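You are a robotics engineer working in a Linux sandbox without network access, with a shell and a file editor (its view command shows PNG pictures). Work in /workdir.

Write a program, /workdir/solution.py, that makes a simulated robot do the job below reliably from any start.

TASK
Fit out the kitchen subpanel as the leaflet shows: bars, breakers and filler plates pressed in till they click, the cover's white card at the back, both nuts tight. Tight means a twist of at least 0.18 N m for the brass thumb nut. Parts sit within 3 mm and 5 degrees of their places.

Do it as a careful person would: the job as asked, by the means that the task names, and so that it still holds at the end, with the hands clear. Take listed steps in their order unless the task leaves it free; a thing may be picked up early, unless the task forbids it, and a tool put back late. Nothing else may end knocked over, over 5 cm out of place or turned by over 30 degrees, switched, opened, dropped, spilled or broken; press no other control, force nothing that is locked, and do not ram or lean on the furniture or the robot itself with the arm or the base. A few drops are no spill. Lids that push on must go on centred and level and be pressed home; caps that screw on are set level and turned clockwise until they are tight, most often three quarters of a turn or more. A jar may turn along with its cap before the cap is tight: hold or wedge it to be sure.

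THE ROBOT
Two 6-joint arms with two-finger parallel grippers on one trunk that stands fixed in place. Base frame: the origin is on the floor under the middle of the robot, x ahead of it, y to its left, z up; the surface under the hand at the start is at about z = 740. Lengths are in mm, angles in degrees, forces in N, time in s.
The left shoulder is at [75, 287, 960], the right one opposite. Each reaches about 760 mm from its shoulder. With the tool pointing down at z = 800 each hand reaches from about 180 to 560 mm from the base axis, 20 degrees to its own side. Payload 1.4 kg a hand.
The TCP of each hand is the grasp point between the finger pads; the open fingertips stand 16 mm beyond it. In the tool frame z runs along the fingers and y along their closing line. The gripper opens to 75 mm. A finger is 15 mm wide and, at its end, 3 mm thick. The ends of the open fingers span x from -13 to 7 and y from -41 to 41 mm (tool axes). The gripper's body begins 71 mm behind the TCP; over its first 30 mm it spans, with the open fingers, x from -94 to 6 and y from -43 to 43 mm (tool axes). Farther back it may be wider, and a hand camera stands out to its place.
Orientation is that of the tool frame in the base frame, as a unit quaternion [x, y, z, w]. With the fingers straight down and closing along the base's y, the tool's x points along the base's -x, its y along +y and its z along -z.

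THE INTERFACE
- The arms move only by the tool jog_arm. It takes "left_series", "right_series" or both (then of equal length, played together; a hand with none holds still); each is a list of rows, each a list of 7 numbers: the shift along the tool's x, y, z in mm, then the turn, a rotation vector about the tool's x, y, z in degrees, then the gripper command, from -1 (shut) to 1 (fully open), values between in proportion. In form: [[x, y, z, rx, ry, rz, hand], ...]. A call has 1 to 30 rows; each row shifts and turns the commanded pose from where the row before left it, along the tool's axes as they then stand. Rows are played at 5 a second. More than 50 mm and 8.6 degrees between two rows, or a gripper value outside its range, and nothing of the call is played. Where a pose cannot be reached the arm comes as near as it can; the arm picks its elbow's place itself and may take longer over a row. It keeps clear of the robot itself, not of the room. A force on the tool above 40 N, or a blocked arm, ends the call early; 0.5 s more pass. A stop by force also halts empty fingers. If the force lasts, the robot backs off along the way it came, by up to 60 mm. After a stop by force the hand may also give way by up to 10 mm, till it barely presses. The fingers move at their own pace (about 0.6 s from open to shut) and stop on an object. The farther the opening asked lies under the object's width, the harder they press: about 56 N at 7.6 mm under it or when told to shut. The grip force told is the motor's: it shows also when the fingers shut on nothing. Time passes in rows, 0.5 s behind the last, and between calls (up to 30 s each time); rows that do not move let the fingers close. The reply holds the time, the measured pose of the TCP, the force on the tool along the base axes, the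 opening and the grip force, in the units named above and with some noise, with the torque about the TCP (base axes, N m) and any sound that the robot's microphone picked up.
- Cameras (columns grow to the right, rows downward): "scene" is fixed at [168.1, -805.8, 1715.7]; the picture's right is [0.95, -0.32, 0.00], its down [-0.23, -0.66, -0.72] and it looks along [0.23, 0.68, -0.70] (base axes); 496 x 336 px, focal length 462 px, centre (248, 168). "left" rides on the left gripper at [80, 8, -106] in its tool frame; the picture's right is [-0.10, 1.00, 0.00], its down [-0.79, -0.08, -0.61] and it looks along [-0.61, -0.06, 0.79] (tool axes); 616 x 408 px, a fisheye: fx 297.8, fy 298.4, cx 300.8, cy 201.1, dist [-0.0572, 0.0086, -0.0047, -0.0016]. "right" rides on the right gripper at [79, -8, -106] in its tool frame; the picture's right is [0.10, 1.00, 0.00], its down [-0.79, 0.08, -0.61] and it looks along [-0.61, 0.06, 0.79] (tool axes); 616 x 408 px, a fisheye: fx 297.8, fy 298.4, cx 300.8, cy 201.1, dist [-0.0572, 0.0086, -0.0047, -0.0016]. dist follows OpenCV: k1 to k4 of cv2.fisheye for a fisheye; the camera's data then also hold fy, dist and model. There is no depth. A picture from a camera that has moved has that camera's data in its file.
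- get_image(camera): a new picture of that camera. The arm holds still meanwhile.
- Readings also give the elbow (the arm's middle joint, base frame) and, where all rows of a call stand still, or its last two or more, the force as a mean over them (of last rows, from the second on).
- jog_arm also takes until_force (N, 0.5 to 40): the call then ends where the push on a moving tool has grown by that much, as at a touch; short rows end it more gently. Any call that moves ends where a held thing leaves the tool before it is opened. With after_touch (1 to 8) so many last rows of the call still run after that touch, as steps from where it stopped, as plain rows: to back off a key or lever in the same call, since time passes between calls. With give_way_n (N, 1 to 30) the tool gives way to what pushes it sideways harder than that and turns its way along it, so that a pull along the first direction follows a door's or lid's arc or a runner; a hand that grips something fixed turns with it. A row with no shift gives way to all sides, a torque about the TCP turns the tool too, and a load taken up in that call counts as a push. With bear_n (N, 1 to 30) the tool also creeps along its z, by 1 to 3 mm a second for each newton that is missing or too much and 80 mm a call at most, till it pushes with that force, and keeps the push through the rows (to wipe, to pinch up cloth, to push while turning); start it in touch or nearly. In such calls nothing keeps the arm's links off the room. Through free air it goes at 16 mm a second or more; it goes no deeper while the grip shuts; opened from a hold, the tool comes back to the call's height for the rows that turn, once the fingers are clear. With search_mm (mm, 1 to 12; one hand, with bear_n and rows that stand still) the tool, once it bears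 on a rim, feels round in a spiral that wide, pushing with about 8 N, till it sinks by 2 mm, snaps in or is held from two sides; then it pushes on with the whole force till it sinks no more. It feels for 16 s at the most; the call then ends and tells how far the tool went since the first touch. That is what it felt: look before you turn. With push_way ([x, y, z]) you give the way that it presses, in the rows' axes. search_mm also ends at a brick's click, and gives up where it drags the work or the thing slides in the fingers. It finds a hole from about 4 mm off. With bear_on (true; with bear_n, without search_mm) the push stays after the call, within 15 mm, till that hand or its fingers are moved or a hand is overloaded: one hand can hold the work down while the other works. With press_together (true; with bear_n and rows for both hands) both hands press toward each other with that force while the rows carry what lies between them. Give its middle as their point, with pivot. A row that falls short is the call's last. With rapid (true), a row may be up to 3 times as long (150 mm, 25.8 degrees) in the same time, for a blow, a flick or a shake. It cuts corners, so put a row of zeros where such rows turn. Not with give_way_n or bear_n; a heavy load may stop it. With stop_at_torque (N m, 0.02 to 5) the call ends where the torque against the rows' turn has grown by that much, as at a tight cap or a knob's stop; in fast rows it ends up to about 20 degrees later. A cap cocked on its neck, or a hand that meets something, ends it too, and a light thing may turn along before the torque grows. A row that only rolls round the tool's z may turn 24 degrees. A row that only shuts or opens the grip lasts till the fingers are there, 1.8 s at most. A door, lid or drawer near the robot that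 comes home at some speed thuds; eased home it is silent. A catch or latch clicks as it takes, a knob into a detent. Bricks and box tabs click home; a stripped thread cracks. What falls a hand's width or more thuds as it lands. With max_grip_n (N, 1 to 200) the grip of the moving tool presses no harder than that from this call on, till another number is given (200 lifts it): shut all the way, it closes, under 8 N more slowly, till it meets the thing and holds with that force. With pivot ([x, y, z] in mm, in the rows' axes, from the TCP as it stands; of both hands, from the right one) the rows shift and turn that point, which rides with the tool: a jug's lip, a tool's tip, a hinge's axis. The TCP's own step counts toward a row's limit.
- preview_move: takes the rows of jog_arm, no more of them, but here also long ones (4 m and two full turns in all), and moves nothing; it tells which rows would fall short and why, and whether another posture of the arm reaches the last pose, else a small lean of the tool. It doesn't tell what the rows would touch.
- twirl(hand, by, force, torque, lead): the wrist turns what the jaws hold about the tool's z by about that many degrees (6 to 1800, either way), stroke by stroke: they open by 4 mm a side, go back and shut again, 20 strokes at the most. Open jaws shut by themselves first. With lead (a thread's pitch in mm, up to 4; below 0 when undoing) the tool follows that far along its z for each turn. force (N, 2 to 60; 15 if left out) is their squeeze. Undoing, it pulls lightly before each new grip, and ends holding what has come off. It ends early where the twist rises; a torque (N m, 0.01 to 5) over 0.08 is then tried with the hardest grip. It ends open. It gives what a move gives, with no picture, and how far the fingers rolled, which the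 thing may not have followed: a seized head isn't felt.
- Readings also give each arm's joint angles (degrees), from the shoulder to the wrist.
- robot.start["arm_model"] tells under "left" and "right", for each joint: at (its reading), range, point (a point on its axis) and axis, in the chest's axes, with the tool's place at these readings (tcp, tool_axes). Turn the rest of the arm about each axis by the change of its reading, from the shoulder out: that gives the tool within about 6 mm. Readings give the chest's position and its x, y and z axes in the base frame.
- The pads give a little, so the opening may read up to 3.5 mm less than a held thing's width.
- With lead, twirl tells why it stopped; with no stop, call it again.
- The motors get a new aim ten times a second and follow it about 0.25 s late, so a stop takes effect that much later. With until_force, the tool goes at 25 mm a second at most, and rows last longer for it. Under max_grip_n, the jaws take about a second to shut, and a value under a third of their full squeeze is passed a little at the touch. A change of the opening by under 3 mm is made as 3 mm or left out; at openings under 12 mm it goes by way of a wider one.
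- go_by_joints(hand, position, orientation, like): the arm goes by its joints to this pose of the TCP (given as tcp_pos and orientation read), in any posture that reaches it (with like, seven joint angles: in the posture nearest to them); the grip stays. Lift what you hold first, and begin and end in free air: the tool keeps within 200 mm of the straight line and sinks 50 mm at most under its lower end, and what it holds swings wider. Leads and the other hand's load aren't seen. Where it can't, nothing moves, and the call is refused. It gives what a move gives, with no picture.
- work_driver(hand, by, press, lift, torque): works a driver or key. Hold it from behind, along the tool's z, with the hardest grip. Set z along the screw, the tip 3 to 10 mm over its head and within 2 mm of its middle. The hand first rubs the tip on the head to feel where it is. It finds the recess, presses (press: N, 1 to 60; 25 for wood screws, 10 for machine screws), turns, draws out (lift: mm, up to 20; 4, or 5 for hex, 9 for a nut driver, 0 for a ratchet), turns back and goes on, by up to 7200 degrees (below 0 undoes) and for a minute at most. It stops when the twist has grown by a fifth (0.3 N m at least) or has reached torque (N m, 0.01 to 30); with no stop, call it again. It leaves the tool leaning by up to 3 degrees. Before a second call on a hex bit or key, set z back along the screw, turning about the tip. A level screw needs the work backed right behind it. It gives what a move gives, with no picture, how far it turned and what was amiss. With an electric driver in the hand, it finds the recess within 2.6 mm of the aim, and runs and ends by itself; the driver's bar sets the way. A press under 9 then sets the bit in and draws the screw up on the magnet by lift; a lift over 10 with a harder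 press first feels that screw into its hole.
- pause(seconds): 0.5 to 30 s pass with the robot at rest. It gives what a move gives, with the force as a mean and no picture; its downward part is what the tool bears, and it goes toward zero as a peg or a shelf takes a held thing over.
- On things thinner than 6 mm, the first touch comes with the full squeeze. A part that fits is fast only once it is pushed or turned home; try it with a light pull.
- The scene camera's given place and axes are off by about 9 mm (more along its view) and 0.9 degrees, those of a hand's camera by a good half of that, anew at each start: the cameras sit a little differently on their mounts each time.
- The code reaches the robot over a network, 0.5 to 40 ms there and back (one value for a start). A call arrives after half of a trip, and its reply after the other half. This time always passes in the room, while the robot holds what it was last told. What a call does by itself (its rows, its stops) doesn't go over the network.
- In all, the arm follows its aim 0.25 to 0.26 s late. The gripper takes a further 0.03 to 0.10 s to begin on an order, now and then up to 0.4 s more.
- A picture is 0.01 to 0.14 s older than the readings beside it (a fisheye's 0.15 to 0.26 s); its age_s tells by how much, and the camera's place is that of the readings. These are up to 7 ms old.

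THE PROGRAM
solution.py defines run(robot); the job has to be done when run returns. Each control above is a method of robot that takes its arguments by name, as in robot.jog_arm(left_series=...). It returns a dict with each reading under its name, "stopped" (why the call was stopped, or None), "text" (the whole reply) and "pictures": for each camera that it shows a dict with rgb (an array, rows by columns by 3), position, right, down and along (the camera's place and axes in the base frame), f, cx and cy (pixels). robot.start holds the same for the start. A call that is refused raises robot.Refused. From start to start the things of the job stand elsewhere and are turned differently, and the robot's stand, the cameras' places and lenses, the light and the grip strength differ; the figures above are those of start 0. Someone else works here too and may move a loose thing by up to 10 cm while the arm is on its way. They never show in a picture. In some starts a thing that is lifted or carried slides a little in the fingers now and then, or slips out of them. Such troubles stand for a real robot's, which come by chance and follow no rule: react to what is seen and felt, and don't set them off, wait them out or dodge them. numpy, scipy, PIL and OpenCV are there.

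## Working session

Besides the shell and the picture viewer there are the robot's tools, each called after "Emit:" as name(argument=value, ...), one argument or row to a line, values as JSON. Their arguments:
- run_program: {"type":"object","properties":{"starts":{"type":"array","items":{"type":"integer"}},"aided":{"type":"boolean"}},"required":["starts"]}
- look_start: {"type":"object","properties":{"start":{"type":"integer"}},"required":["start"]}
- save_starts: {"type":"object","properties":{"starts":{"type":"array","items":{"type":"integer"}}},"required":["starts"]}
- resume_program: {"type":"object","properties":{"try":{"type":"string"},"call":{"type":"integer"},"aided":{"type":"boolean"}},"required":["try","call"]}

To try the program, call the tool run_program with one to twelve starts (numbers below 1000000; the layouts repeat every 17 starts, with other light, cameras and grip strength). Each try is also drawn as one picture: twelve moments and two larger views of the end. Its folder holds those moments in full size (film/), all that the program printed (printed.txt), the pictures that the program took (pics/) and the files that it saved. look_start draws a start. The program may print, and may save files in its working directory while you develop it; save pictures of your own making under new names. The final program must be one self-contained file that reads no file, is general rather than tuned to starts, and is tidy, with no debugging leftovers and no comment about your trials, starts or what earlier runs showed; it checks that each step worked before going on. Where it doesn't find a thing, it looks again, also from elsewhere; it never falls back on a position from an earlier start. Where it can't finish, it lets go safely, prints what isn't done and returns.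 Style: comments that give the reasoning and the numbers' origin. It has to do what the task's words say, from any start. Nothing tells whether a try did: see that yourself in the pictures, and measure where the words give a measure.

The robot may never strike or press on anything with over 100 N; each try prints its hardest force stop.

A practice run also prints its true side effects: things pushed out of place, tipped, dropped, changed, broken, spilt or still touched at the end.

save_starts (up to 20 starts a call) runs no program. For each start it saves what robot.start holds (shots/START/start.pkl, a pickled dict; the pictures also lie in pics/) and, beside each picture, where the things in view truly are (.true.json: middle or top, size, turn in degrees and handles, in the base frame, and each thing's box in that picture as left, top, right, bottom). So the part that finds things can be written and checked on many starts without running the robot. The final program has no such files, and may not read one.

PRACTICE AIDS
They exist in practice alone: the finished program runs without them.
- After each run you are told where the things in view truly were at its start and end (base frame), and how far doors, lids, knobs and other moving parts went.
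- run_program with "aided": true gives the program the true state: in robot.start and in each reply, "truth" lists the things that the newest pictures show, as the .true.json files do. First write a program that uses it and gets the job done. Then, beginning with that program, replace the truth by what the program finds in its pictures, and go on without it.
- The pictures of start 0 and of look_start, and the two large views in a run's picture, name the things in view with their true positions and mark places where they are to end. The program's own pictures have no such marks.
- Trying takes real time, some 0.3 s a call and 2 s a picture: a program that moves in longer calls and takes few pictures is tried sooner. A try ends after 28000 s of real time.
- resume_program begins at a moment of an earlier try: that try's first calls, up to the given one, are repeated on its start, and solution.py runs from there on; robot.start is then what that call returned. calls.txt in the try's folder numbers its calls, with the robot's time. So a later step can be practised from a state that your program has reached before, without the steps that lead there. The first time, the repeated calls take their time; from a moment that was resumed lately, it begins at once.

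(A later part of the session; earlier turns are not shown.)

```bash
cd /workdir; wc -l src/*.py; ls tools
```

```text
   151 src/10_geometry.py
    99 src/20_shapes.py
   114 src/30_models.py
   225 src/40_vision.py
   170 src/45_search.py
   128 src/50_belief.py
   199 src/60_arm.py
   238 src/70_world.py
   277 src/80_plan.py
   191 src/85_handle.py
   188 src/90_job.py
  1980 total
__pycache__
an.py
armfit.py
armfit2.py
ba.py
base.py
col0.py
col1.py
col2.py
crops.py
dev.py
dev0.py
dev_old.py
eng.py
finger.py
fit0.py
kin0.py
leaf.py
mk.sh
mkd.sh
mkx.sh
models.py
mont.py
pp.sh
rect.py
rp.py
sol.py
sv.py
t1.py
t10.py
t11.py
t12.py
t13.py
t14.py
t15.py
t16.py
t17.py
t18.py
t19.py
t2.py
t20.py
t21.py
t22.py
t23.py
t24.py
t25.py
t26.py
t27.py
t3.py
t4.py
t5.py
t6.py
t7.py
t8.py
t9.py
trace.py
x1.py
x10.py
x2.py
x3.py
x4.py
x5.py
x6.py
x7.py
x8.py
x9.py
```

```bash
cd /workdir; cat src/10_geometry.py src/20_shapes.py src/30_models.py
```

```text
import collections
import functools
import itertools

import cv2
import numpy as np
from scipy.spatial import ConvexHull
from scipy.spatial.transform import Rotation

# ---------------------------------------------------------------------------------------------
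# Poses (4 x 4 matrices, mm and degrees; most helpers take stacks of them as well)
# ---------------------------------------------------------------------------------------------

X, Y, Z = 0, 1, 2
TABLE = 740.0  # height of the bench top in the base frame, from the robot's description


def shift(x=0.0, y=0.0, z=0.0):
    x, y, z = np.broadcast_arrays(x, y, z)
    pose = np.tile(np.eye(4), x.shape + (1, 1))
    pose[..., 0, 3], pose[..., 1, 3], pose[..., 2, 3] = x, y, z
    return pose


def turn(axis, degrees):
    angle = np.radians(degrees)
    i, j = (axis + 1) % 3, (axis + 2) % 3
    pose = np.tile(np.eye(4), np.shape(angle) + (1, 1))
    pose[..., i, i] = pose[..., j, j] = np.cos(angle)
    pose[..., j, i] = np.sin(angle)
    pose[..., i, j] = -pose[..., j, i]
    return pose


def make_pose(rotation, position):
    pose = shift(*np.moveaxis(position, -1, 0))
    pose[..., :3, :3] = rotation
    return pose


def inverse(pose):
    result = pose.copy()
    result[..., :3, :3] = np.swapaxes(pose[..., :3, :3], -1, -2)
    result[..., :3, 3:] = -result[..., :3, :3] @ pose[..., :3, 3:]
    return result


def carry(pose, points):
    """Points of a frame (n x 3, or a single one) in the frame that the pose is given in."""
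    points = np.asarray(points)
    if points.ndim == 1:
        return pose[..., :3, :3] @ points + pose[..., :3, 3]
    return points @ np.swapaxes(pose[..., :3, :3], -1, -2) + pose[..., None, :3, 3]


def nudge(step, about=(0.0, 0.0, 0.0)):
    """The motion made of a shift step[:3] and a turn step[3:] (radians) round a point."""
    rotation = Rotation.from_rotvec(step[..., 3:].reshape(-1, 3)).as_matrix().reshape(*step.shape[:-1], 3, 3)
    return make_pose(rotation, step[..., :3] + about - rotation @ about)


def step_of(motion, about=(0.0, 0.0, 0.0)):
    """The inverse of nudge."""
    return np.r_[carry(motion, about) - about, Rotation.from_matrix(motion[:3, :3]).as_rotvec()]


def gap(a, b, about=(0.0, 0.0, 0.0)):
    """Distance (mm) and angle (degrees) between two poses, at a point of their frame."""
    step = step_of(inverse(a) @ b, about)
    return np.linalg.norm(step[:3]), np.degrees(np.linalg.norm(step[3:]))


def between(start, end, mm, degrees):
    """Poses on the straight way to the end, no farther apart than that."""
    count = int(max(np.divide(gap(start, end), (mm, degrees)))) + 1
    return list(start @ nudge(np.outer(np.arange(1, count + 1) / count, step_of(inverse(start) @ end))))


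def twist_map(pose, about):
    """6 x 6 matrix that takes a small step in a frame's own axes to the same step round a base point."""
    rotation = pose[:3, :3]
    return np.block([[rotation, np.cross(pose[:3, 3] - about, rotation.T).T], [np.zeros((3, 3)), rotation]])


def spread(mm, degrees):
    """Covariance of a step with these standard deviations (one number or one for each axis)."""
    return np.diag(np.r_[np.broadcast_to(mm, 3), np.radians(np.broadcast_to(degrees, 3))] ** 2)


def unit(vectors):
    return vectors / (np.linalg.norm(vectors, axis=-1, keepdims=True) + 1e-12)


def heading(vector):
    return np.degrees(np.arctan2(vector[..., 1], vector[..., 0]))


DOWN = turn(Y, 180)  # the tool pointing straight down and closing along the base's y

# ---------------------------------------------------------------------------------------------
# The arms' geometry, as robot.start["arm_model"] gives it (its third joint never moves)
# ---------------------------------------------------------------------------------------------

SIDES = {"left": 1, "right": -1}
JOINT_AXES = (Z, Y, Y, Y, X, Z)
LINKS = shift(*np.array([[0, 0, 0], [20, 0, 0], [0, 0, 264], [245, 0, 60], [0, 0, -74], [0, 0, 0]], float).T)
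FLANGE = shift(-44, 0, -166.3) @ DOWN
JOINT_LOW = np.array([-140, -88, -70, -178, -88, -118])  # the elbow is kept 6 degrees short of stretched
JOINT_HIGH = np.array([140, 118, 85, -2, 88, 118])


def arm_base(side):
    return shift(60, 300 * SIDES[side], 960)


def joint_frames(base, angles):
    frames = []
    for link, axis, angle in zip(LINKS, JOINT_AXES, np.moveaxis(angles, -1, 0)):
        base = base @ link @ turn(axis, angle)
        frames.append(base)
    return frames


def tool_pose(base, angles):
    return joint_frames(base, angles)[-1] @ FLANGE


def joint_angles(base, tool, longest=np.inf):
    """Inverse kinematics with the elbow up; a pose out of reach gets a stretched elbow, or one of the longest span."""
    wrist = inverse(base) @ tool @ inverse(FLANGE)
    swing = heading(wrist[..., :3, 3])
    wrist = turn(Z, -swing) @ wrist
    pitch = np.arctan2(wrist[..., 0, 2], wrist[..., 2, 2])
    out, up = wrist[..., 0, 3] - 20 + 74 * np.sin(pitch), wrist[..., 2, 3] + 74 * np.cos(pitch)
    upper, fore, span = 264, np.hypot(245, 60), np.minimum(np.hypot(out, up), longest)
    shoulder = np.arctan2(out, up) - np.arccos(np.clip((upper**2 + span**2 - fore**2) / (2 * upper * span), -1, 1))
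    elbow = np.arctan2(245, -60) - np.arccos(np.clip((upper**2 + fore**2 - span**2) / (2 * upper * fore), -1, 1))
    lean, roll = -np.arcsin(np.clip(wrist[..., 1, 2], -1, 1)), np.arctan2(wrist[..., 1, 0], wrist[..., 1, 1])
    return np.stack([swing, *np.degrees([shoulder, elbow, pitch - shoulder - elbow, lean, roll])], -1)


def joint_room(angles):
    """Degrees left to the nearest joint limit. The elbow's count a third: nearly stretched, it gains little reach by them."""
    return np.minimum((angles - JOINT_LOW) / (1, 1, 3, 1, 1, 1), JOINT_HIGH - angles).min(-1)


def within_reach(base, tool):
    """The pose itself if the arm reaches it, else one nearby that it does (515 mm is the span at the elbow's limit)."""
    return tool_pose(base, np.clip(joint_angles(base, tool, 515), JOINT_LOW, JOINT_HIGH))


# ---------------------------------------------------------------------------------------------
# Shapes: unions of convex solids, used for drawing expected edges and for clearance checks
# ---------------------------------------------------------------------------------------------

ANY, WOOD, PLY, BLACK, GREY, WHITE, STEEL, COPPER, BRASS, RED, GREEN, BLUE, YELLOW = range(13)


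def box(material, *spans):
    """A box from three spans; a single number a stands for -a to a."""
    spans = [(-span, span) if np.isscalar(span) else span for span in spans]
    return material, np.array(list(itertools.product(*spans)), float)


def rod(material, x, y, radius, heights, sides=8):
    angles = (np.arange(sides) + 0.5) * 2 * np.pi / sides
    radius = radius * 2 / (1 + np.cos(np.pi / sides))  # so that the polygon's mean radius is the circle's
    return material, np.array([(x + radius * np.cos(a), y + radius * np.sin(a), z) for z in heights for a in angles])


class Shape:
    """Solids' face planes, and points every few mm along those of their edges that lie on the outside."""

    def __init__(self, solids, pitch=2.0):
        self.solids = [corners for _, corners in solids]
        self.corners = np.vstack(self.solids)
        self.materials = np.array([material for material, _ in solids])
        planes, samples, first, self.faces = [], [], 0, []
        for material, corners in solids:
            hull = ConvexHull(corners)
            self.faces += [(material, corners[three], plane[:3]) for three, plane in zip(hull.simplices, hull.equations)]
            planes.append(np.unique(np.round(hull.equations, 5) + 0.0, axis=0))
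            for face, corner in itertools.product(range(len(hull.simplices)), range(3)):
                other = hull.neighbors[face, corner]
                normals = hull.equations[[face, other], :3]
                if other > face and normals[0] @ normals[1] < 0.9999:
                    a, b = np.delete(hull.simplices[face], corner)
                    length = np.linalg.norm(corners[a] - corners[b])
                    count = max(1, int(length / (pitch if length < 80 else 2 * pitch)))
                    samples += [(first + a, first + b, (k + 0.5) / count, *normals.ravel()) for k in range(count)]
            first += len(corners)
        self.planes = np.vstack(planes).astype(np.float32)
        self.plane_solid = np.repeat(np.arange(len(solids)), [len(p) for p in planes])
        self.first_plane = np.searchsorted(self.plane_solid, np.arange(len(solids)))
        samples = np.array(samples)
        self.ends, self.along = samples[:, :2].astype(int), samples[:, 2:3]
        starts, ends = self.corners[self.ends.T]
        points = starts + self.along * (ends - starts)
        outside = self.distance(points) > -0.03
        self.ends, self.along = self.ends[outside], self.along[outside]
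        self.points, self.tangents = points[outside], unit(ends - starts)[outside]
        self.normals = samples[outside, 3:].reshape(-1, 2, 3)
        self.low, self.high = self.corners.min(0), self.corners.max(0)
        self.middle = (self.low + self.high) / 2
        self.radius = np.linalg.norm(self.corners - self.middle, axis=1).max()

    def distance(self, points):
        """Signed distance of points from the shape (on the short side near its edges)."""
        heights = self.planes[:, :3] @ points.T.astype(np.float32) + self.planes[:, 3:]
        return np.maximum.reduceat(heights, self.first_plane).min(0)

    def cast(self, origin, rays):
        """Depth, material and normal where rays from one origin first meet the shape."""
        slope = self.planes[:, :3] @ rays.T.astype(np.float32)
        slope[slope == 0] = 1e-9
        depth = -(self.planes @ np.append(origin, 1).astype(np.float32))[:, None] / slope
        entry = np.where(slope < 0, depth, np.float32(-1e9))
        near = np.maximum.reduceat(entry, self.first_plane)
        far = np.minimum.reduceat(np.where(slope > 0, depth, np.float32(1e9)), self.first_plane)
        near[(near > far) | (near < 0)] = np.inf
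        solid = near.argmin(0)
        face = np.where(self.plane_solid[:, None] == solid, entry, np.float32(-2e9)).argmax(0)
        return near.min(0), self.materials[solid], self.planes[face, :3]


class Body:
    """A shape at a pose."""

    def __init__(self, shape, pose):
        self.shape, self.pose = shape, pose


def cast(origin, rays, bodies):
    """Depth, index of the body, material and normal of the first hit of each ray."""
    depth, index = np.full(len(rays), 1e6), np.full(len(rays), -1)
    material, normal = np.full(len(rays), ANY), np.zeros((len(rays), 3))
    for number, body in enumerate(bodies):
        pose = body.pose
        middle = carry(pose, body.shape.middle) - origin
        tangent = middle @ middle - body.shape.radius**2
        near = np.arange(len(rays)) if tangent < 0 else np.flatnonzero(rays @ middle > np.sqrt(tangent))
        if len(near):
            hit, stuff, facing = body.shape.cast(carry(inverse(pose), origin), rays[near] @ pose[:3, :3])
            first = hit < depth[near]
            near = near[first]
            depth[near], index[near], material[near] = hit[first], number, stuff[first]
            normal[near] = facing[first] @ pose[:3, :3].T
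    return depth, index, material, normal


# The kit's parts, measured in hand-camera pictures. Each frame has z up from the foot; in the
# enclosure and the cover x runs from slot 1 to slot 10 and y points to the back (the bus side).

SLOT_PITCH = 19.0
STUD = np.array([112.0, 80.0])  # one stud stands here, the other opposite
RIM = 55.5  # height of the enclosure's wall
BOARD = 9.0  # thickness of the carrier's board


def enclosure_solids():
    solids = [box(GREY, 135, 105, (0, 2)), box(BLACK, 98.3, 39.5, (1, 8.5)), box(COPPER, 94.5, (16, 34.5), (3, 9.3))]
    for k in (-1, 1):
        solids += [
            box(GREY, 135, (103 * k, 105 * k), (0, RIM)),
            box(GREY, (133 * k, 135 * k), 105, (0, RIM)),
            box(ANY, 135.02, (104.9 * k, 105.02 * k), (0.02, RIM - 0.02)),  # outside, the walls mirror the bench
            box(ANY, (134.9 * k, 135.02 * k), 105.02, (0.02, RIM - 0.02)),
            box(GREY, (100 * k, 134 * k), (68.5 * k, 104 * k), (RIM - 3, RIM)),
            box(BLACK, 98.5, (39.7 * k, 43.3 * k), (1, 14.5)),
            rod(GREEN, 40 * k, -66, 1.8, (1, 9.7)),
            rod(WHITE, 56 * k, 66, 1.8, (1, 9.7)),
            rod(STEEL, *(STUD * k), 3, (RIM - 1, 71)),
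        ]
    stabs = (np.arange(10) - 4.5) * SLOT_PITCH
    return solids + [box(COPPER, (x - 0.8, x + 0.8), (18.4, 32), (4, 17.7)) for x in stabs]


def cover_solids():
    sheet = (0, 2.5)
    solids = [box(WHITE, 95.2, (34.2, 83), (1, 2.6)), box(YELLOW, (-10, 70), (-87, -53), (1, 2.6))]
    for k in (-1, 1):
        solids += [
            box(GREY, 139, (22 * k, 109 * k), sheet),
            box(GREY, (95.3 * k, 139 * k), 109, sheet),
            rod(BLACK, 120 * k, 0, 8.6, (1, 23), 16),
            rod(BLACK, 120 * k, 0, 10.6, (22, 26), 16),
            rod(ANY, *(STUD * k), 4, (-0.05, 2.55), 12),  # a hole, drawn as a patch of unknown colour
        ]
    return solids


def breaker_solids(colour, poles):
    half = poles * SLOT_PITCH / 2 - 0.7
    solids = [
        box(BLACK, half, 38, (0, 43.8)),
        box(colour, half + 0.05, 20.9, (43, 57.6)),
        box(colour, half - 3.2, (3.3, 10.7), (57, 67)),
    ]
    for x in (np.arange(poles) - (poles - 1) / 2) * SLOT_PITCH:
        solids += [rod(BRASS, x, -29.2, 3.7, (43, 44.8)), box(BRASS, (x - 3.8, x + 3.8), (-38.1, -37), (25, 36.6))]
    return solids


def bar_solids(colour, metal, hole):
    return [
        box(colour, hole + 7, 8, (0, 7.4)),
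        box(colour, hole - 8.3, 7.9, (1, 12.7)),
        box(metal, hole - 10, 6.1, (12, 22)),
        *[rod(ANY, k * hole, 0, 2.25, (-0.05, 7.45)) for k in (-1, 1)],
    ]


def filler_solids():
    return [box(WHITE, 8.8, 24.4, (7, 15)), box(WHITE, 8, 21, (0, 8))]


def nut_solids():
    return [rod(BRASS, 0, 0, 8.5, (0, 7), 16), rod(BRASS, 0, 0, 12.6, (6, 16), 24), rod(BLACK, 0, 0, 2.9, (-0.05, 16.05))]


CELLS = np.array([(-95, 88), (-95, 20), (-95, -35), (-95, -90), (15, 98), (15, 45), (15, -8)])  # the carrier's, for breakers


def carrier_solids():
    solids = [box(PLY, 155, 125, (0, BOARD))]
    for (x, y), half in zip(CELLS, [21.5] + 6 * [12]):
        solids += [box(PLY, (x - 25, x + 25), (rib - 1.5, rib + 1.5), (1, 17)) for rib in (y - half, y + half)]
    return solids


def leaflet_solids():
    """An A3 card that leans back over its flat foot."""
    return [(WHITE, carry(turn(Y, 27.5), box(WHITE, (0, 2), 210, (0, 297))[1])), box(WHITE, (2, 140), 210, (-1, 1))]


# A finger's cross-sections in the tool frame (z, x from, x to, y from, y to; y from its pad),
# measured in side views of one hand by the other: a wedge whose back slopes away from the camera.
FINGER = np.array([
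    [15.3, -4.8, 6.0, 0, 2.75], [0.3, -18.2, 6.15, 0, 5.3], [-11.4, -28.5, 6.3, 0.7, 7.25],
    [-29.7, -44.9, 6.45, 1.9, 14.65], [-45, -58.5, 6.6, 2.8, 20.8], [-52, -94, 6.6, 4, 23], [-71, -94, 6.6, 4, 23],
])
FINGER_TIP = FINGER[0, 0]


def finger_solids(sign):
    rings = [[(x, sign * y, row[0]) for x in row[1:3] for y in row[3:]] for row in FINGER]
    return [(BLACK, np.array(a + b)) for a, b in zip(rings, rings[1:])]


FINGERS = {sign: Shape(finger_solids(sign), 3.0) for sign in (-1, 1)}
PALM = Shape([
    box(BLACK, (-94, 6), 43, (-101, -71)),
    rod(BLACK, -44, 0, 30, (-200, -100)),
    box(BLACK, (-15, 70), 14, (-135, -115)),  # the camera's stalk
    box(BLACK, (70, 98), 20, (-138, -116)),  # its body
    box(BLACK, (72, 88), 16, (-116, -102)),  # its lens
], 8.0)
SHOULDER_PLATE = Shape([box(BLACK, (-50, 174), 434, (790, 852))])  # the trunk's top, which both arms stand on


def finger_poses(opening):
    return [(FINGERS[sign], shift(y=sign * opening / 2)) for sign in (-1, 1)]
```

```bash
cd /workdir; cat src/40_vision.py src/45_search.py
```

```text
# ---------------------------------------------------------------------------------------------
# Pictures
# ---------------------------------------------------------------------------------------------

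# A colour is told by ln(red / green), ln(blue / green) and ln(brightness), less the bench top's,
# which takes out the camera's tint and exposure. These are the materials' means, measured so.
COLOURS = np.array([
    [0, 0, 0], [0, 0, -0.05], [-0.04, 0.06, 0.05], [-0.05, 0.17, -1.1], [-0.11, 0.23, -0.28], [-0.09, 0.19, 0.17],
    [-0.06, 0.16, -0.25], [0.4, -0.15, -0.65], [0.12, -0.38, -0.38], [0.75, 0.12, -0.72], [-0.55, -0.23, -0.76],
    [-0.4, 0.66, -0.55], [0.06, -0.9, -0.38],
])
IN_SHADE = np.array([{WHITE: GREY, GREY: BLACK, STEEL: BLACK}.get(stuff, stuff) for stuff in range(len(COLOURS))])
BENCH_COLOUR = np.array([0.13, -0.24, 5.0])  # its usual value, where the estimate starts
GRIPPER_OUTLINE = np.array([(110, 285), (500, 285), (500, 350), (450, 408), (160, 408), (110, 350)])  # in pixels


def colour_features(image):
    logs = np.log(image + 8)
    return np.dstack([logs[..., 0] - logs[..., 1], logs[..., 2] - logs[..., 1], logs.mean(-1)])


def material_scores(features):
    """Per pixel and material, the log likelihood less that of the likeliest material."""
    scores = np.zeros(features.shape[:2] + (len(COLOURS),), np.float32)
    warm = np.array([0.035, -0.05, -0.2])  # shade is lit by the wood, so it is darker and warmer
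    for material in range(WOOD, len(COLOURS)):
        pale = np.append(COLOURS[material, :2] - COLOURS[GREY, :2], 0) * 0.2  # gloss and print wash a colour out
        cover = np.diag([0.03, 0.03, 0.3]) ** 2 + np.outer(warm, warm) + np.outer(pale, pale)
        whiten = np.linalg.inv(np.linalg.cholesky(cover))
        off = cv2.transform(features, np.c_[whiten, -whiten @ COLOURS[material]].astype(np.float32))
        squares = cv2.transform(off * off, np.ones((1, 3), np.float32))
        scores[..., material] = np.log(np.linalg.det(whiten)) - 5 * np.log1p(squares / 7)  # Student's t
    scores[..., 1:] -= scores[..., 1:].max(-1, keepdims=True)
    return np.maximum(scores, -6).astype(np.float16)


class View:
    """One picture of a hand camera, with what the arm read when it was taken."""

    def __init__(self, picture, arm):
        self.arm, self.opening = arm, arm.opening
        axes = Rotation.from_matrix(np.array([picture["right"], picture["down"], picture["along"]]).T).as_matrix()
        self.read = make_pose(axes, picture["position"]) @ inverse(arm.given_mount)
        self.angles = joint_angles(arm.base, self.read)
        self.focal, self.centre = np.float32([[picture["f"], picture["fy"]], [picture["cx"], picture["cy"]]])
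        self.lens = np.float32([*picture["dist"][::-1], 1])
        self.image = cv2.GaussianBlur(picture["rgb"].astype(np.float32), (0, 0), 0.6)
        rows, columns = np.indices(self.image.shape[:2])
        clear = (np.hypot(columns - self.centre[0], rows - self.centre[1]) < 290).astype(np.uint8)  # the image circle
        cv2.fillPoly(clear, [GRIPPER_OUTLINE.astype(np.int32)], 0)
        self.clear = cv2.erode(clear, np.ones((7, 7), np.uint8), borderValue=0) > 0
        features = colour_features(self.image)
        arm.learn_bench_colour(features[self.clear][::7])
        self.scores = material_scores(features - arm.bench_colour.astype(np.float32))

    @property
    def pose(self):
        return self.arm.true_pose(self.read) @ self.arm.mount

    def grid(self):
        """Rays through every other pixel."""
        rows, columns = self.clear.shape
        return np.float32(self.rays(np.mgrid[0.5:columns:2, 0.5:rows:2].T.reshape(-1, 2)))

    def fingers(self):
        """The fingers in the camera's frame."""
        return [Body(shape, inverse(self.arm.mount) @ pose) for shape, pose in finger_poses(self.opening)]

    def project(self, points):
        """Pixels of points in the camera's frame (OpenCV's fisheye model)."""
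        radius = np.hypot(points[..., 0], points[..., 1]) + 1e-9
        angle = np.minimum(np.arctan2(radius, points[..., 2]), 1.3)
        return self.centre + self.focal * points[..., :2] * (angle * np.polyval(self.lens, angle**2) / radius)[..., None]

    def rays(self, pixels):
        flat = (pixels - self.centre) / self.focal
        angle = radius = np.linalg.norm(flat, axis=-1, keepdims=True) + 1e-9
        for _ in range(6):
            angle = np.minimum(radius / np.polyval(self.lens, angle**2), 1.3)
        return np.concatenate([flat / radius * np.sin(angle), np.cos(angle)], -1)

    def cells(self, pixels):
        """Row and column indices of pixels, kept inside the picture."""
        cells = np.clip(np.rint(pixels).astype(int), 0, np.array(self.clear.shape[::-1]) - 1)
        return cells[..., 1], cells[..., 0]


class Edges:
    """The points on a body's edges that a view should show, with the materials on either side.

    The body and the others, which hide it or lie behind it, are given in the camera's frame.
    """

    def __init__(self, view, body, others, most=400):
        shape, rotation = body.shape, body.pose[:3, :3]
        points = carry(body.pose, shape.points)
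        facing = np.einsum("nki,ni->nk", shape.normals @ rotation.T, points) < 0
        smooth = facing.all(1) & (np.einsum("ni,ni->n", *shape.normals.transpose(1, 0, 2)) > 0.6)
        pixels = view.project(points)
        chosen = np.flatnonzero(facing.any(1) & ~smooth & view.clear[view.cells(pixels)])
        chosen = np.random.default_rng(0).permutation(chosen)[: 2 * most]
        points, pixels, depth = points[chosen], pixels[chosen], np.linalg.norm(points[chosen], axis=1)
        run = view.project(points + shape.tangents[chosen] @ rotation.T) - pixels
        across = unit(run[:, ::-1] * (-1, 1))
        # Rays just beside the edge tell whether it shows; those 2 px off, whether another edge blurs it.
        beside = view.rays(pixels + np.array([-2.2, -0.4, 0.4, 2.2])[:, None, None] * across)
        hit, index, material, normal = (
            values.reshape(4, len(chosen), *values.shape[1:])
            for values in cast(np.zeros(3), beside.reshape(-1, 3), [body, *others])
        )
        alike = (material[1:] == material[:-1]) & (index[1:] == index[:-1])
        alike &= (np.sum(normal[1:] * normal[:-1], -1) > 0.6) | (index[1:] < 0)
        shown = ((index[1:3] == 0) & (np.abs(hit[1:3] - depth) < 4)).any(0) & (hit[1:3].min(0) > depth - 4)
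        shown &= ~alike[1] | (np.abs(hit[1] - hit[2]) > 5)
        shown &= np.linalg.norm(run, axis=1) * depth / view.focal[0] > 0.3  # not seen end on
        self.view, self.samples, self.pixels, self.across = view, chosen[shown], pixels[shown], across[shown]
        self.materials, self.depth, points = material[1:3, shown], depth[shown], points[shown]
        self.trust = np.where((alike[0] & alike[2])[shown], 1.0, 0.35)
        self.trust *= np.where(self.materials[0] == self.materials[1], 0.4, 1.0)  # told by shading alone
        self.line = np.unique(shape.ends[self.samples] @ (10000, 1), return_inverse=True)[1]
        # Pixels across the edge for each mm of shift and radian of turn round the body's middle.
        self.pull = np.stack([((view.project(points + 0.01 * axis) - self.pixels) * self.across).sum(1)
                              for axis in rotation.T], 1) / 0.01
        self.jacobian = np.hstack([self.pull, np.cross(shape.points[self.samples] - shape.middle, self.pull)])

    def scan(self, reach):
        """Offsets across the edges, every half pixel, how edge-like (0 to 1) each is, and its exact place."""
        offsets = np.arange(-reach - 1, reach + 1.1, 0.5)
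        line = self.pixels[:, None] + offsets[:, None] * self.across[:, None]
        along = self.across[:, None, ::-1] * (-1, 1)
        colours = sum(cv2.remap(self.view.image, (line + k * along).astype(np.float32), None, cv2.INTER_LINEAR,
                                borderMode=cv2.BORDER_REPLICATE) for k in (-1, 0, 1)) / 3
        slope = np.linalg.norm(colours[:, 2:] - colours[:, :-2], axis=2)
        before, slope, after = slope[:, :-2], slope[:, 1:-1], slope[:, 2:]
        offsets, line = offsets[2:-2], line[:, 2:-2]
        places = offsets + 0.25 * (before - after) / np.minimum(before - 2 * slope + after, -1e-6)
        strength = slope**2 / (slope**2 + 50) * ((slope >= before) & (slope > after))  # grain gives slopes up to 4
        sides = [self.view.cells(line + side * self.across[:, None]) for side in (-2, 2)]

        def fit(materials):
            return sum(np.float32(self.view.scores[(*cells, stuff[:, None])]) for cells, stuff in zip(sides, materials))

        shaded = np.where(self.depth < 220, IN_SHADE[self.materials], self.materials)  # so near, the hand's shadow may fall
        right, wrong = (np.maximum(fit(self.materials[::way]), fit(shaded[::way]) - 0.5) for way in (1, -1))
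        strength *= np.exp(0.17 * right + 0.3 * np.clip(right - wrong, -3, 0))
        return offsets, strength, places


def search_step(jacobian, trust, offsets, strength, cover):
    """The step that lays the most edge points on edges, by sampling ever closer round the best."""
    random = np.random.default_rng(1)
    root, weight = np.linalg.cholesky(cover), trust * min(0.5, 120 / trust.sum())
    pixels, centre, scatter = jacobian @ root, np.zeros(6), 1.4 * np.eye(6)
    for _ in range(7):
        blur = max(0.7, 0.25 * np.sqrt(np.mean(np.sum((pixels @ scatter) ** 2, 1))))
        table = blur_peaks(strength, blur)
        trials = centre + random.standard_normal((500, 6)) @ scatter.T
        trials[0] = centre
        columns = np.clip(np.rint((trials @ pixels.T - offsets[0]) * 2).astype(int), 0, len(offsets) - 1)
        worth = table[np.arange(len(trust)), columns] @ weight - 0.25 * np.sum(trials**2, 1)
        best = trials[np.argsort(-worth)[:20]]
        centre, scatter = best.mean(0), np.linalg.cholesky(1.5 * np.cov(best.T) + 1e-6 * np.eye(6))
    return root @ centre


def blur_peaks(strength, blur):
    """Each peak widened to a tent of its own height, falling to nothing over about 2.5 blurs."""
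    table, fall = strength.copy(), np.exp(-0.35 / blur)
    for k in range(1, table.shape[1]):
        np.maximum(table[:, k], fall * table[:, k - 1], out=table[:, k])
        np.maximum(table[:, -k - 1], fall * table[:, -k], out=table[:, -k - 1])
    return table


class Fit:
    """A body laid onto the edges of a picture, starting from a pose whose error has a known covariance.

    step is the correction in the body's frame; information and pull are the normal equations that
    the picture adds; match is the share of the expected edges that were found, and size their number.
    """

    def __init__(self, view, body, others, cover, sift=None):
        self.step, self.match, self.size = np.zeros(6), 0.0, 0.0
        self.information, self.pull = np.zeros((6, 6)), np.zeros(6)
        stiffness, doubt = np.linalg.inv(cover), cover
        for _ in range(4):
            edges = Edges(view, Body(body.shape, body.pose @ nudge(self.step, body.shape.middle)), others)
            if sift:
                edges.trust *= sift(edges)
            if edges.trust.sum() < 4:
                self.match = self.size = 0.0
                return
            scatter = np.sqrt(np.einsum("ni,ij,nj->n", edges.jacobian, doubt, edges.jacobian))
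            offsets, strength, places = edges.scan(int(np.clip(3 * np.percentile(scatter, 80) + 2, 4, 26)))
            step = np.zeros(6)
            if np.percentile(scatter, 80) > 1.0:
                step = search_step(edges.jacobian, edges.trust, offsets, strength, doubt)
            step = self.refine(edges, strength, places, step, stiffness)
            self.step = step_of(nudge(self.step) @ nudge(step))
            self.edges = edges
            if np.percentile(np.abs(edges.jacobian @ step), 90) < 1.0:
                break
            doubt = np.linalg.inv(stiffness + self.information / 30)
        self.surprise = self.step @ stiffness @ self.step

    def refine(self, edges, strength, places, step, stiffness):
        jacobian, rows = edges.jacobian, np.arange(len(strength))
        # The points of one edge share its error (0.2 px, and 0.2 mm in the model), so an edge counts as two.
        variance = 0.2**2 + (0.2 * edges.view.focal[0] / edges.depth) ** 2
        for width in (1.6, 1.2, 0.9, 0.7, 0.6, 0.6):
            off = places - (jacobian @ step)[:, None]
            nearest = (strength / (1 + (off / width / 1.5) ** 2)).argmax(1)
            found, off = strength[rows, nearest], off[rows, nearest]
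            weight = edges.trust * found / (1 + (off / width) ** 2) ** 2
            weight /= 0.3**2 + variance * np.bincount(edges.line, weight)[edges.line] / 2
            self.information = jacobian.T @ (jacobian * weight[:, None])
            self.pull = jacobian.T @ (weight * off) + self.information @ (self.step + step)
            step = np.linalg.solve(self.information + stiffness, self.pull) - self.step
        self.size = edges.trust.sum()
        self.match = edges.trust @ (found / (1 + (off / 1.2) ** 4)) / self.size
        self.off, self.weight = off, weight
        return step


# ---------------------------------------------------------------------------------------------
# Finding a thing anywhere: guess many poses, and keep the one whose colours explain the most
# ---------------------------------------------------------------------------------------------


@functools.cache
class Dots:
    """About so many points on a shape's outside. Small patches of a colour tell the most, so they get more."""

    WAYS = carry(turn(Z, 137.5 * np.arange(200)) @ turn(Y, np.degrees(np.arccos(np.linspace(1, -1, 200)))), (0, 0, 1))

    def __init__(self, shape, count):
        materials, corners, normals = (np.array(column) for column in zip(*shape.faces))
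        areas = np.linalg.norm(np.cross(corners[:, 1] - corners[:, 0], corners[:, 2] - corners[:, 0]), axis=1) / 2
        face = np.searchsorted(np.cumsum(areas) / areas.sum(), (np.arange(12000) + 0.5) / 12000)
        points = np.einsum("nk,nki->ni", np.random.default_rng(0).dirichlet((1, 1, 1), len(face)), corners[face])
        outside = (shape.distance(points + 0.02 * normals[face]) > 0) & (materials[face] != ANY)
        points, normals, materials = points[outside], normals[face[outside]], materials[face[outside]]
        # Of these many, take again and again the one that is farthest from all taken; it stands for those nearest to it.
        density = np.bincount(materials)[materials, None] ** -0.2
        places = np.float32(np.c_[np.c_[points, normals * shape.radius / np.sqrt(count) * 3] * density, 1000 * materials])
        kept, apart, nearest = [], np.full(len(places), np.inf), np.zeros(len(places), int)
        for number in range(count):
            kept.append(apart.argmax())
            squares = np.einsum("ni,ni->n", *[places - places[kept[-1]]] * 2)
            nearest[squares < apart], apart = number, np.minimum(apart, squares)
        share = np.bincount(nearest)
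        middles = np.transpose([np.bincount(nearest, column) / share for column in points.T])
        middles -= normals[kept] * np.sum((middles - points[kept]) * normals[kept], 1, keepdims=True)
        self.points, self.normals, self.materials = np.float32(middles), np.float32(normals[kept]), materials[kept]
        self.areas, self.middle = np.float32(share * areas.sum() / len(face)), shape.middle
        self.open = np.ones((len(self.WAYS), len(kept)), np.float32)  # for a camera 350 mm away in each of the ways
        for row, camera in zip(self.open, shape.middle + 350 * self.WAYS):
            front = np.sum((camera - self.points) * self.normals, 1) > 0
            rays = self.points[front] - camera
            row[front] = shape.cast(camera, unit(rays))[0] > np.linalg.norm(rays, axis=1) - 0.5

    def unhidden(self, cameras):
        """How far each dot is clear of the shape's other parts, for cameras at these places in its frame."""
        weights = np.maximum(np.float32(unit(cameras - self.middle) @ self.WAYS.T) - 0.965, 0)  # ways within 15 degrees
        used = weights.any(0)
        return cv2.gemm(weights[:, used] / weights.sum(1, keepdims=True), self.open[used], 1, None, 0)


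class Evidence:
    """What a view shows of a kind of thing, beyond the bare wood and the bodies that are placed already."""

    POOR = -3.5  # all scores below this count alike: the pixel shows something else

    def __init__(self, view, bodies, kind):
        self.view, self.pose = view, view.pose
        rows, columns = view.clear.shape
        bodies = [Body(body.shape, inverse(self.pose) @ body.pose) for body in bodies] + view.fingers()
        depth, index, material, _ = cast(np.zeros(3), view.grid, bodies)
        material[(index < 0) | (material == PLY)] = WOOD
        depth, material = (cv2.resize(np.float32(values).reshape(rows // 2, -1), (columns, rows), interpolation=cv2.INTER_NEAREST)
                           for values in (depth, material))
        self.depth, self.backdrop = view.clear * depth, np.full((rows, columns), self.POOR, np.float32)
        for stuff in (WOOD, PLY, *np.unique(material[::2, ::2]).astype(int)):
            near = cv2.dilate(np.uint8(material == (WOOD if stuff == PLY else stuff)), np.ones((3, 3), np.uint8)) > 0
            self.backdrop[near] = np.maximum(self.backdrop[near], view.scores[near, stuff])
        if not kind.large:  # patches of its colour that are far larger than the thing are floor or furniture
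            window, open_ = [int(4 * kind.shape.radius * view.focal[0] / max(self.pose[Z, 3] - TABLE, 100))] * 2, self.depth > 150
            excess = np.maximum(view.scores[..., kind.key] - self.backdrop, 0) * open_
            self.backdrop += np.minimum(excess, 1.5 * cv2.blur(excess, window) / (cv2.blur(np.float32(open_), window) + 0.05))

    def gains(self, points, materials):
        """How much better these materials at these points (camera frame) fit than the backdrop; which of them show."""
        rows, columns = self.view.cells(self.view.project(points))
        shown = self.depth[rows, columns] > np.sqrt(np.einsum("...i,...i", points, points)) - 4
        scores = np.maximum(np.float32(self.view.scores[rows, columns, materials]), self.POOR)
        return shown * (scores - self.backdrop[rows, columns]), shown

    def worth(self, poses, dots):
        """For each pose of a shape, the gains summed over the pixels that it covers, and their number."""
        poses = np.float32(inverse(self.pose) @ poses)
        points = carry(poses, dots.points)
        cameras = inverse(poses)[:, :3, 3]
        facing = np.maximum(cameras @ dots.normals.T - np.sum(dots.points * dots.normals, 1), 0)
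        pixels = facing * dots.areas * dots.unhidden(cameras) * self.view.focal[0] ** 2
        pixels /= np.einsum("kni,kni->kn", points, points) ** 1.5
        gains, shown = self.gains(points, dots.materials)
        return np.array([(gains * pixels).sum(1), (shown * pixels).sum(1)])


def worth(evidence, poses, dots):
    return sum(piece.worth(poses, dots) for piece in evidence)


def in_work_area(points):
    """Ahead of the robot's own table, and no farther from it than the leaflet stands."""
    return (points[..., X] > 170) & (points[..., X] < 900) & (np.abs(points[..., Y]) < 850)


def guesses(evidence, kind, floors, count=2000):
    """Poses at rest on one of these floors that put a spot of the kind's key colour on a pixel of that colour."""
    random, dots = np.random.default_rng(0), Dots(kind.shape, 400)
    spots, normals = dots.points[dots.materials == kind.key], dots.normals[dots.materials == kind.key]
    cameras, rays = [], []
    for piece in evidence:
        score = piece.view.scores[..., kind.key]
        rows, columns = np.nonzero((score > -1) & (score > piece.backdrop + 1) & (piece.depth > 0))
        rays.append(piece.view.rays(np.c_[columns, rows]) @ piece.pose[:3, :3].T)
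        cameras.append(np.tile(piece.pose[:3, 3], (len(rows), 1)))
    cameras, rays = np.vstack(cameras), np.vstack(rays)
    usable = np.flatnonzero((rays[:, Z] < -0.2) & in_work_area(cameras + rays * (TABLE + 20 - cameras[:, Z:]) / rays[:, Z:]))
    if not len(usable):
        return np.zeros((0, 4, 4))
    pixel, spot, rest = (random.choice(among, 20 * count) for among in (usable, len(spots), len(kind.rests)))
    cameras, rays, poses = cameras[pixel], rays[pixel], turn(Z, random.uniform(0, 360, 20 * count)) @ kind.rests[rest]
    spots, normals = (np.einsum("nij,nj->ni", poses[:, :3, :3], values[spot]) for values in (spots, normals))
    heights = spots[:, Z] + poses[:, Z, 3] + random.choice(floors, 20 * count)
    points = cameras + rays * ((heights - cameras[:, Z]) / rays[:, Z])[:, None]
    poses[:, :3, 3] = points - spots
    # The spot has to face the camera, and the other views should show its colour at that point too.
    agree = sum(piece.gains(carry(inverse(piece.pose), points), kind.key)[0] for piece in evidence)
    agree = np.where((np.sum(normals * rays, 1) < 0) & in_work_area(points), agree, -np.inf)
    return poses[np.argsort(-agree * random.uniform(0.3, 1, len(agree)))[:count]]


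def climb(evidence, shape, pose, cover, dots=400, trials=80, rounds=6):
    """The pose that explains the most, within about this covariance, by sampling ever closer round the best."""
    random, root = np.random.default_rng(0), np.linalg.cholesky(cover)
    centre, scatter = np.zeros(6), np.eye(6)
    for _ in range(rounds):
        steps = centre + random.standard_normal((trials, 6)) @ scatter.T
        gain, pixels = worth(evidence, pose @ nudge(steps @ root.T, shape.middle), Dots(shape, dots))
        best = steps[np.argsort(0.004 * pixels.mean() * np.sum(steps**2, 1) - gain)[: trials // 7]] - centre
        # Scatter is taken round the old centre, so that it stays wide along the way that it is going.
        centre, scatter = centre + best.mean(0), np.linalg.cholesky(0.8 * best.T @ best / len(best) + 0.2 * scatter @ scatter.T)
    return pose @ nudge(root @ centre, shape.middle)


def ranked(evidence, shape, poses, dots):
    """The poses and their gains, the best first."""
    gains = worth(evidence, np.array(poses), Dots(shape, dots))[0]
    return np.array(poses)[np.argsort(-gains)], -np.sort(-gains)


def unlike(kind, poses, most):
    """Indices of the first so many poses that differ clearly from all before them."""
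    left, picked = np.arange(len(poses)), []
    while len(left) and len(picked) < most:
        picked.append(left[0])
        left = left[~kind.alike(poses[left], poses[left[0]])]
    return picked


def nearest_views(evidence, shape, pose, most=6):
    pixels = np.array([piece.worth(pose[None], Dots(shape, 120))[1, 0] for piece in evidence])
    return [evidence[k] for k in np.argsort(-pixels)[: np.clip(np.count_nonzero(pixels), 1, most)]]


def candidates(evidence, kind, poses):
    """Breed from these poses; gives the few that explain nearly the most, with their gains."""
    random, shape, root = np.random.default_rng(0), kind.shape, np.linalg.cholesky(kind.slack)
    poses = ranked(evidence, shape, poses, 120)[0]
    for scale in (1.2, 1.0, 0.8, 0.6):
        parents = poses[unlike(kind, poses, 16)]
        poses = parents[:, None] @ nudge(random.standard_normal((len(parents), 24, 6)) @ root.T * scale, shape.middle)
        # A box looks much the same after a quarter or half turn, so the best is tried in all such ways.
        poses = ranked(evidence, shape, [*parents, *poses.reshape(-1, 4, 4), *parents[0] @ kind.turns], 120)[0]
    poses, gains = ranked(evidence, shape, poses[unlike(kind, poses, 8)], 400)
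    poses = [climb(nearest_views(evidence, shape, pose), shape, pose, kind.slack / 2)
             for pose in poses[gains >= gains[0] - abs(gains[0]) / 3][:5]]
    best = ranked(evidence, shape, poses, 1200)[0][0]
    poses, gains = ranked(evidence, shape, [*poses, *best @ kind.turns], 1200)
    return [(poses[k], gains[k]) for k in unlike(kind, poses, 5) if gains[k] >= gains[0] - abs(gains[0]) / 7]
```

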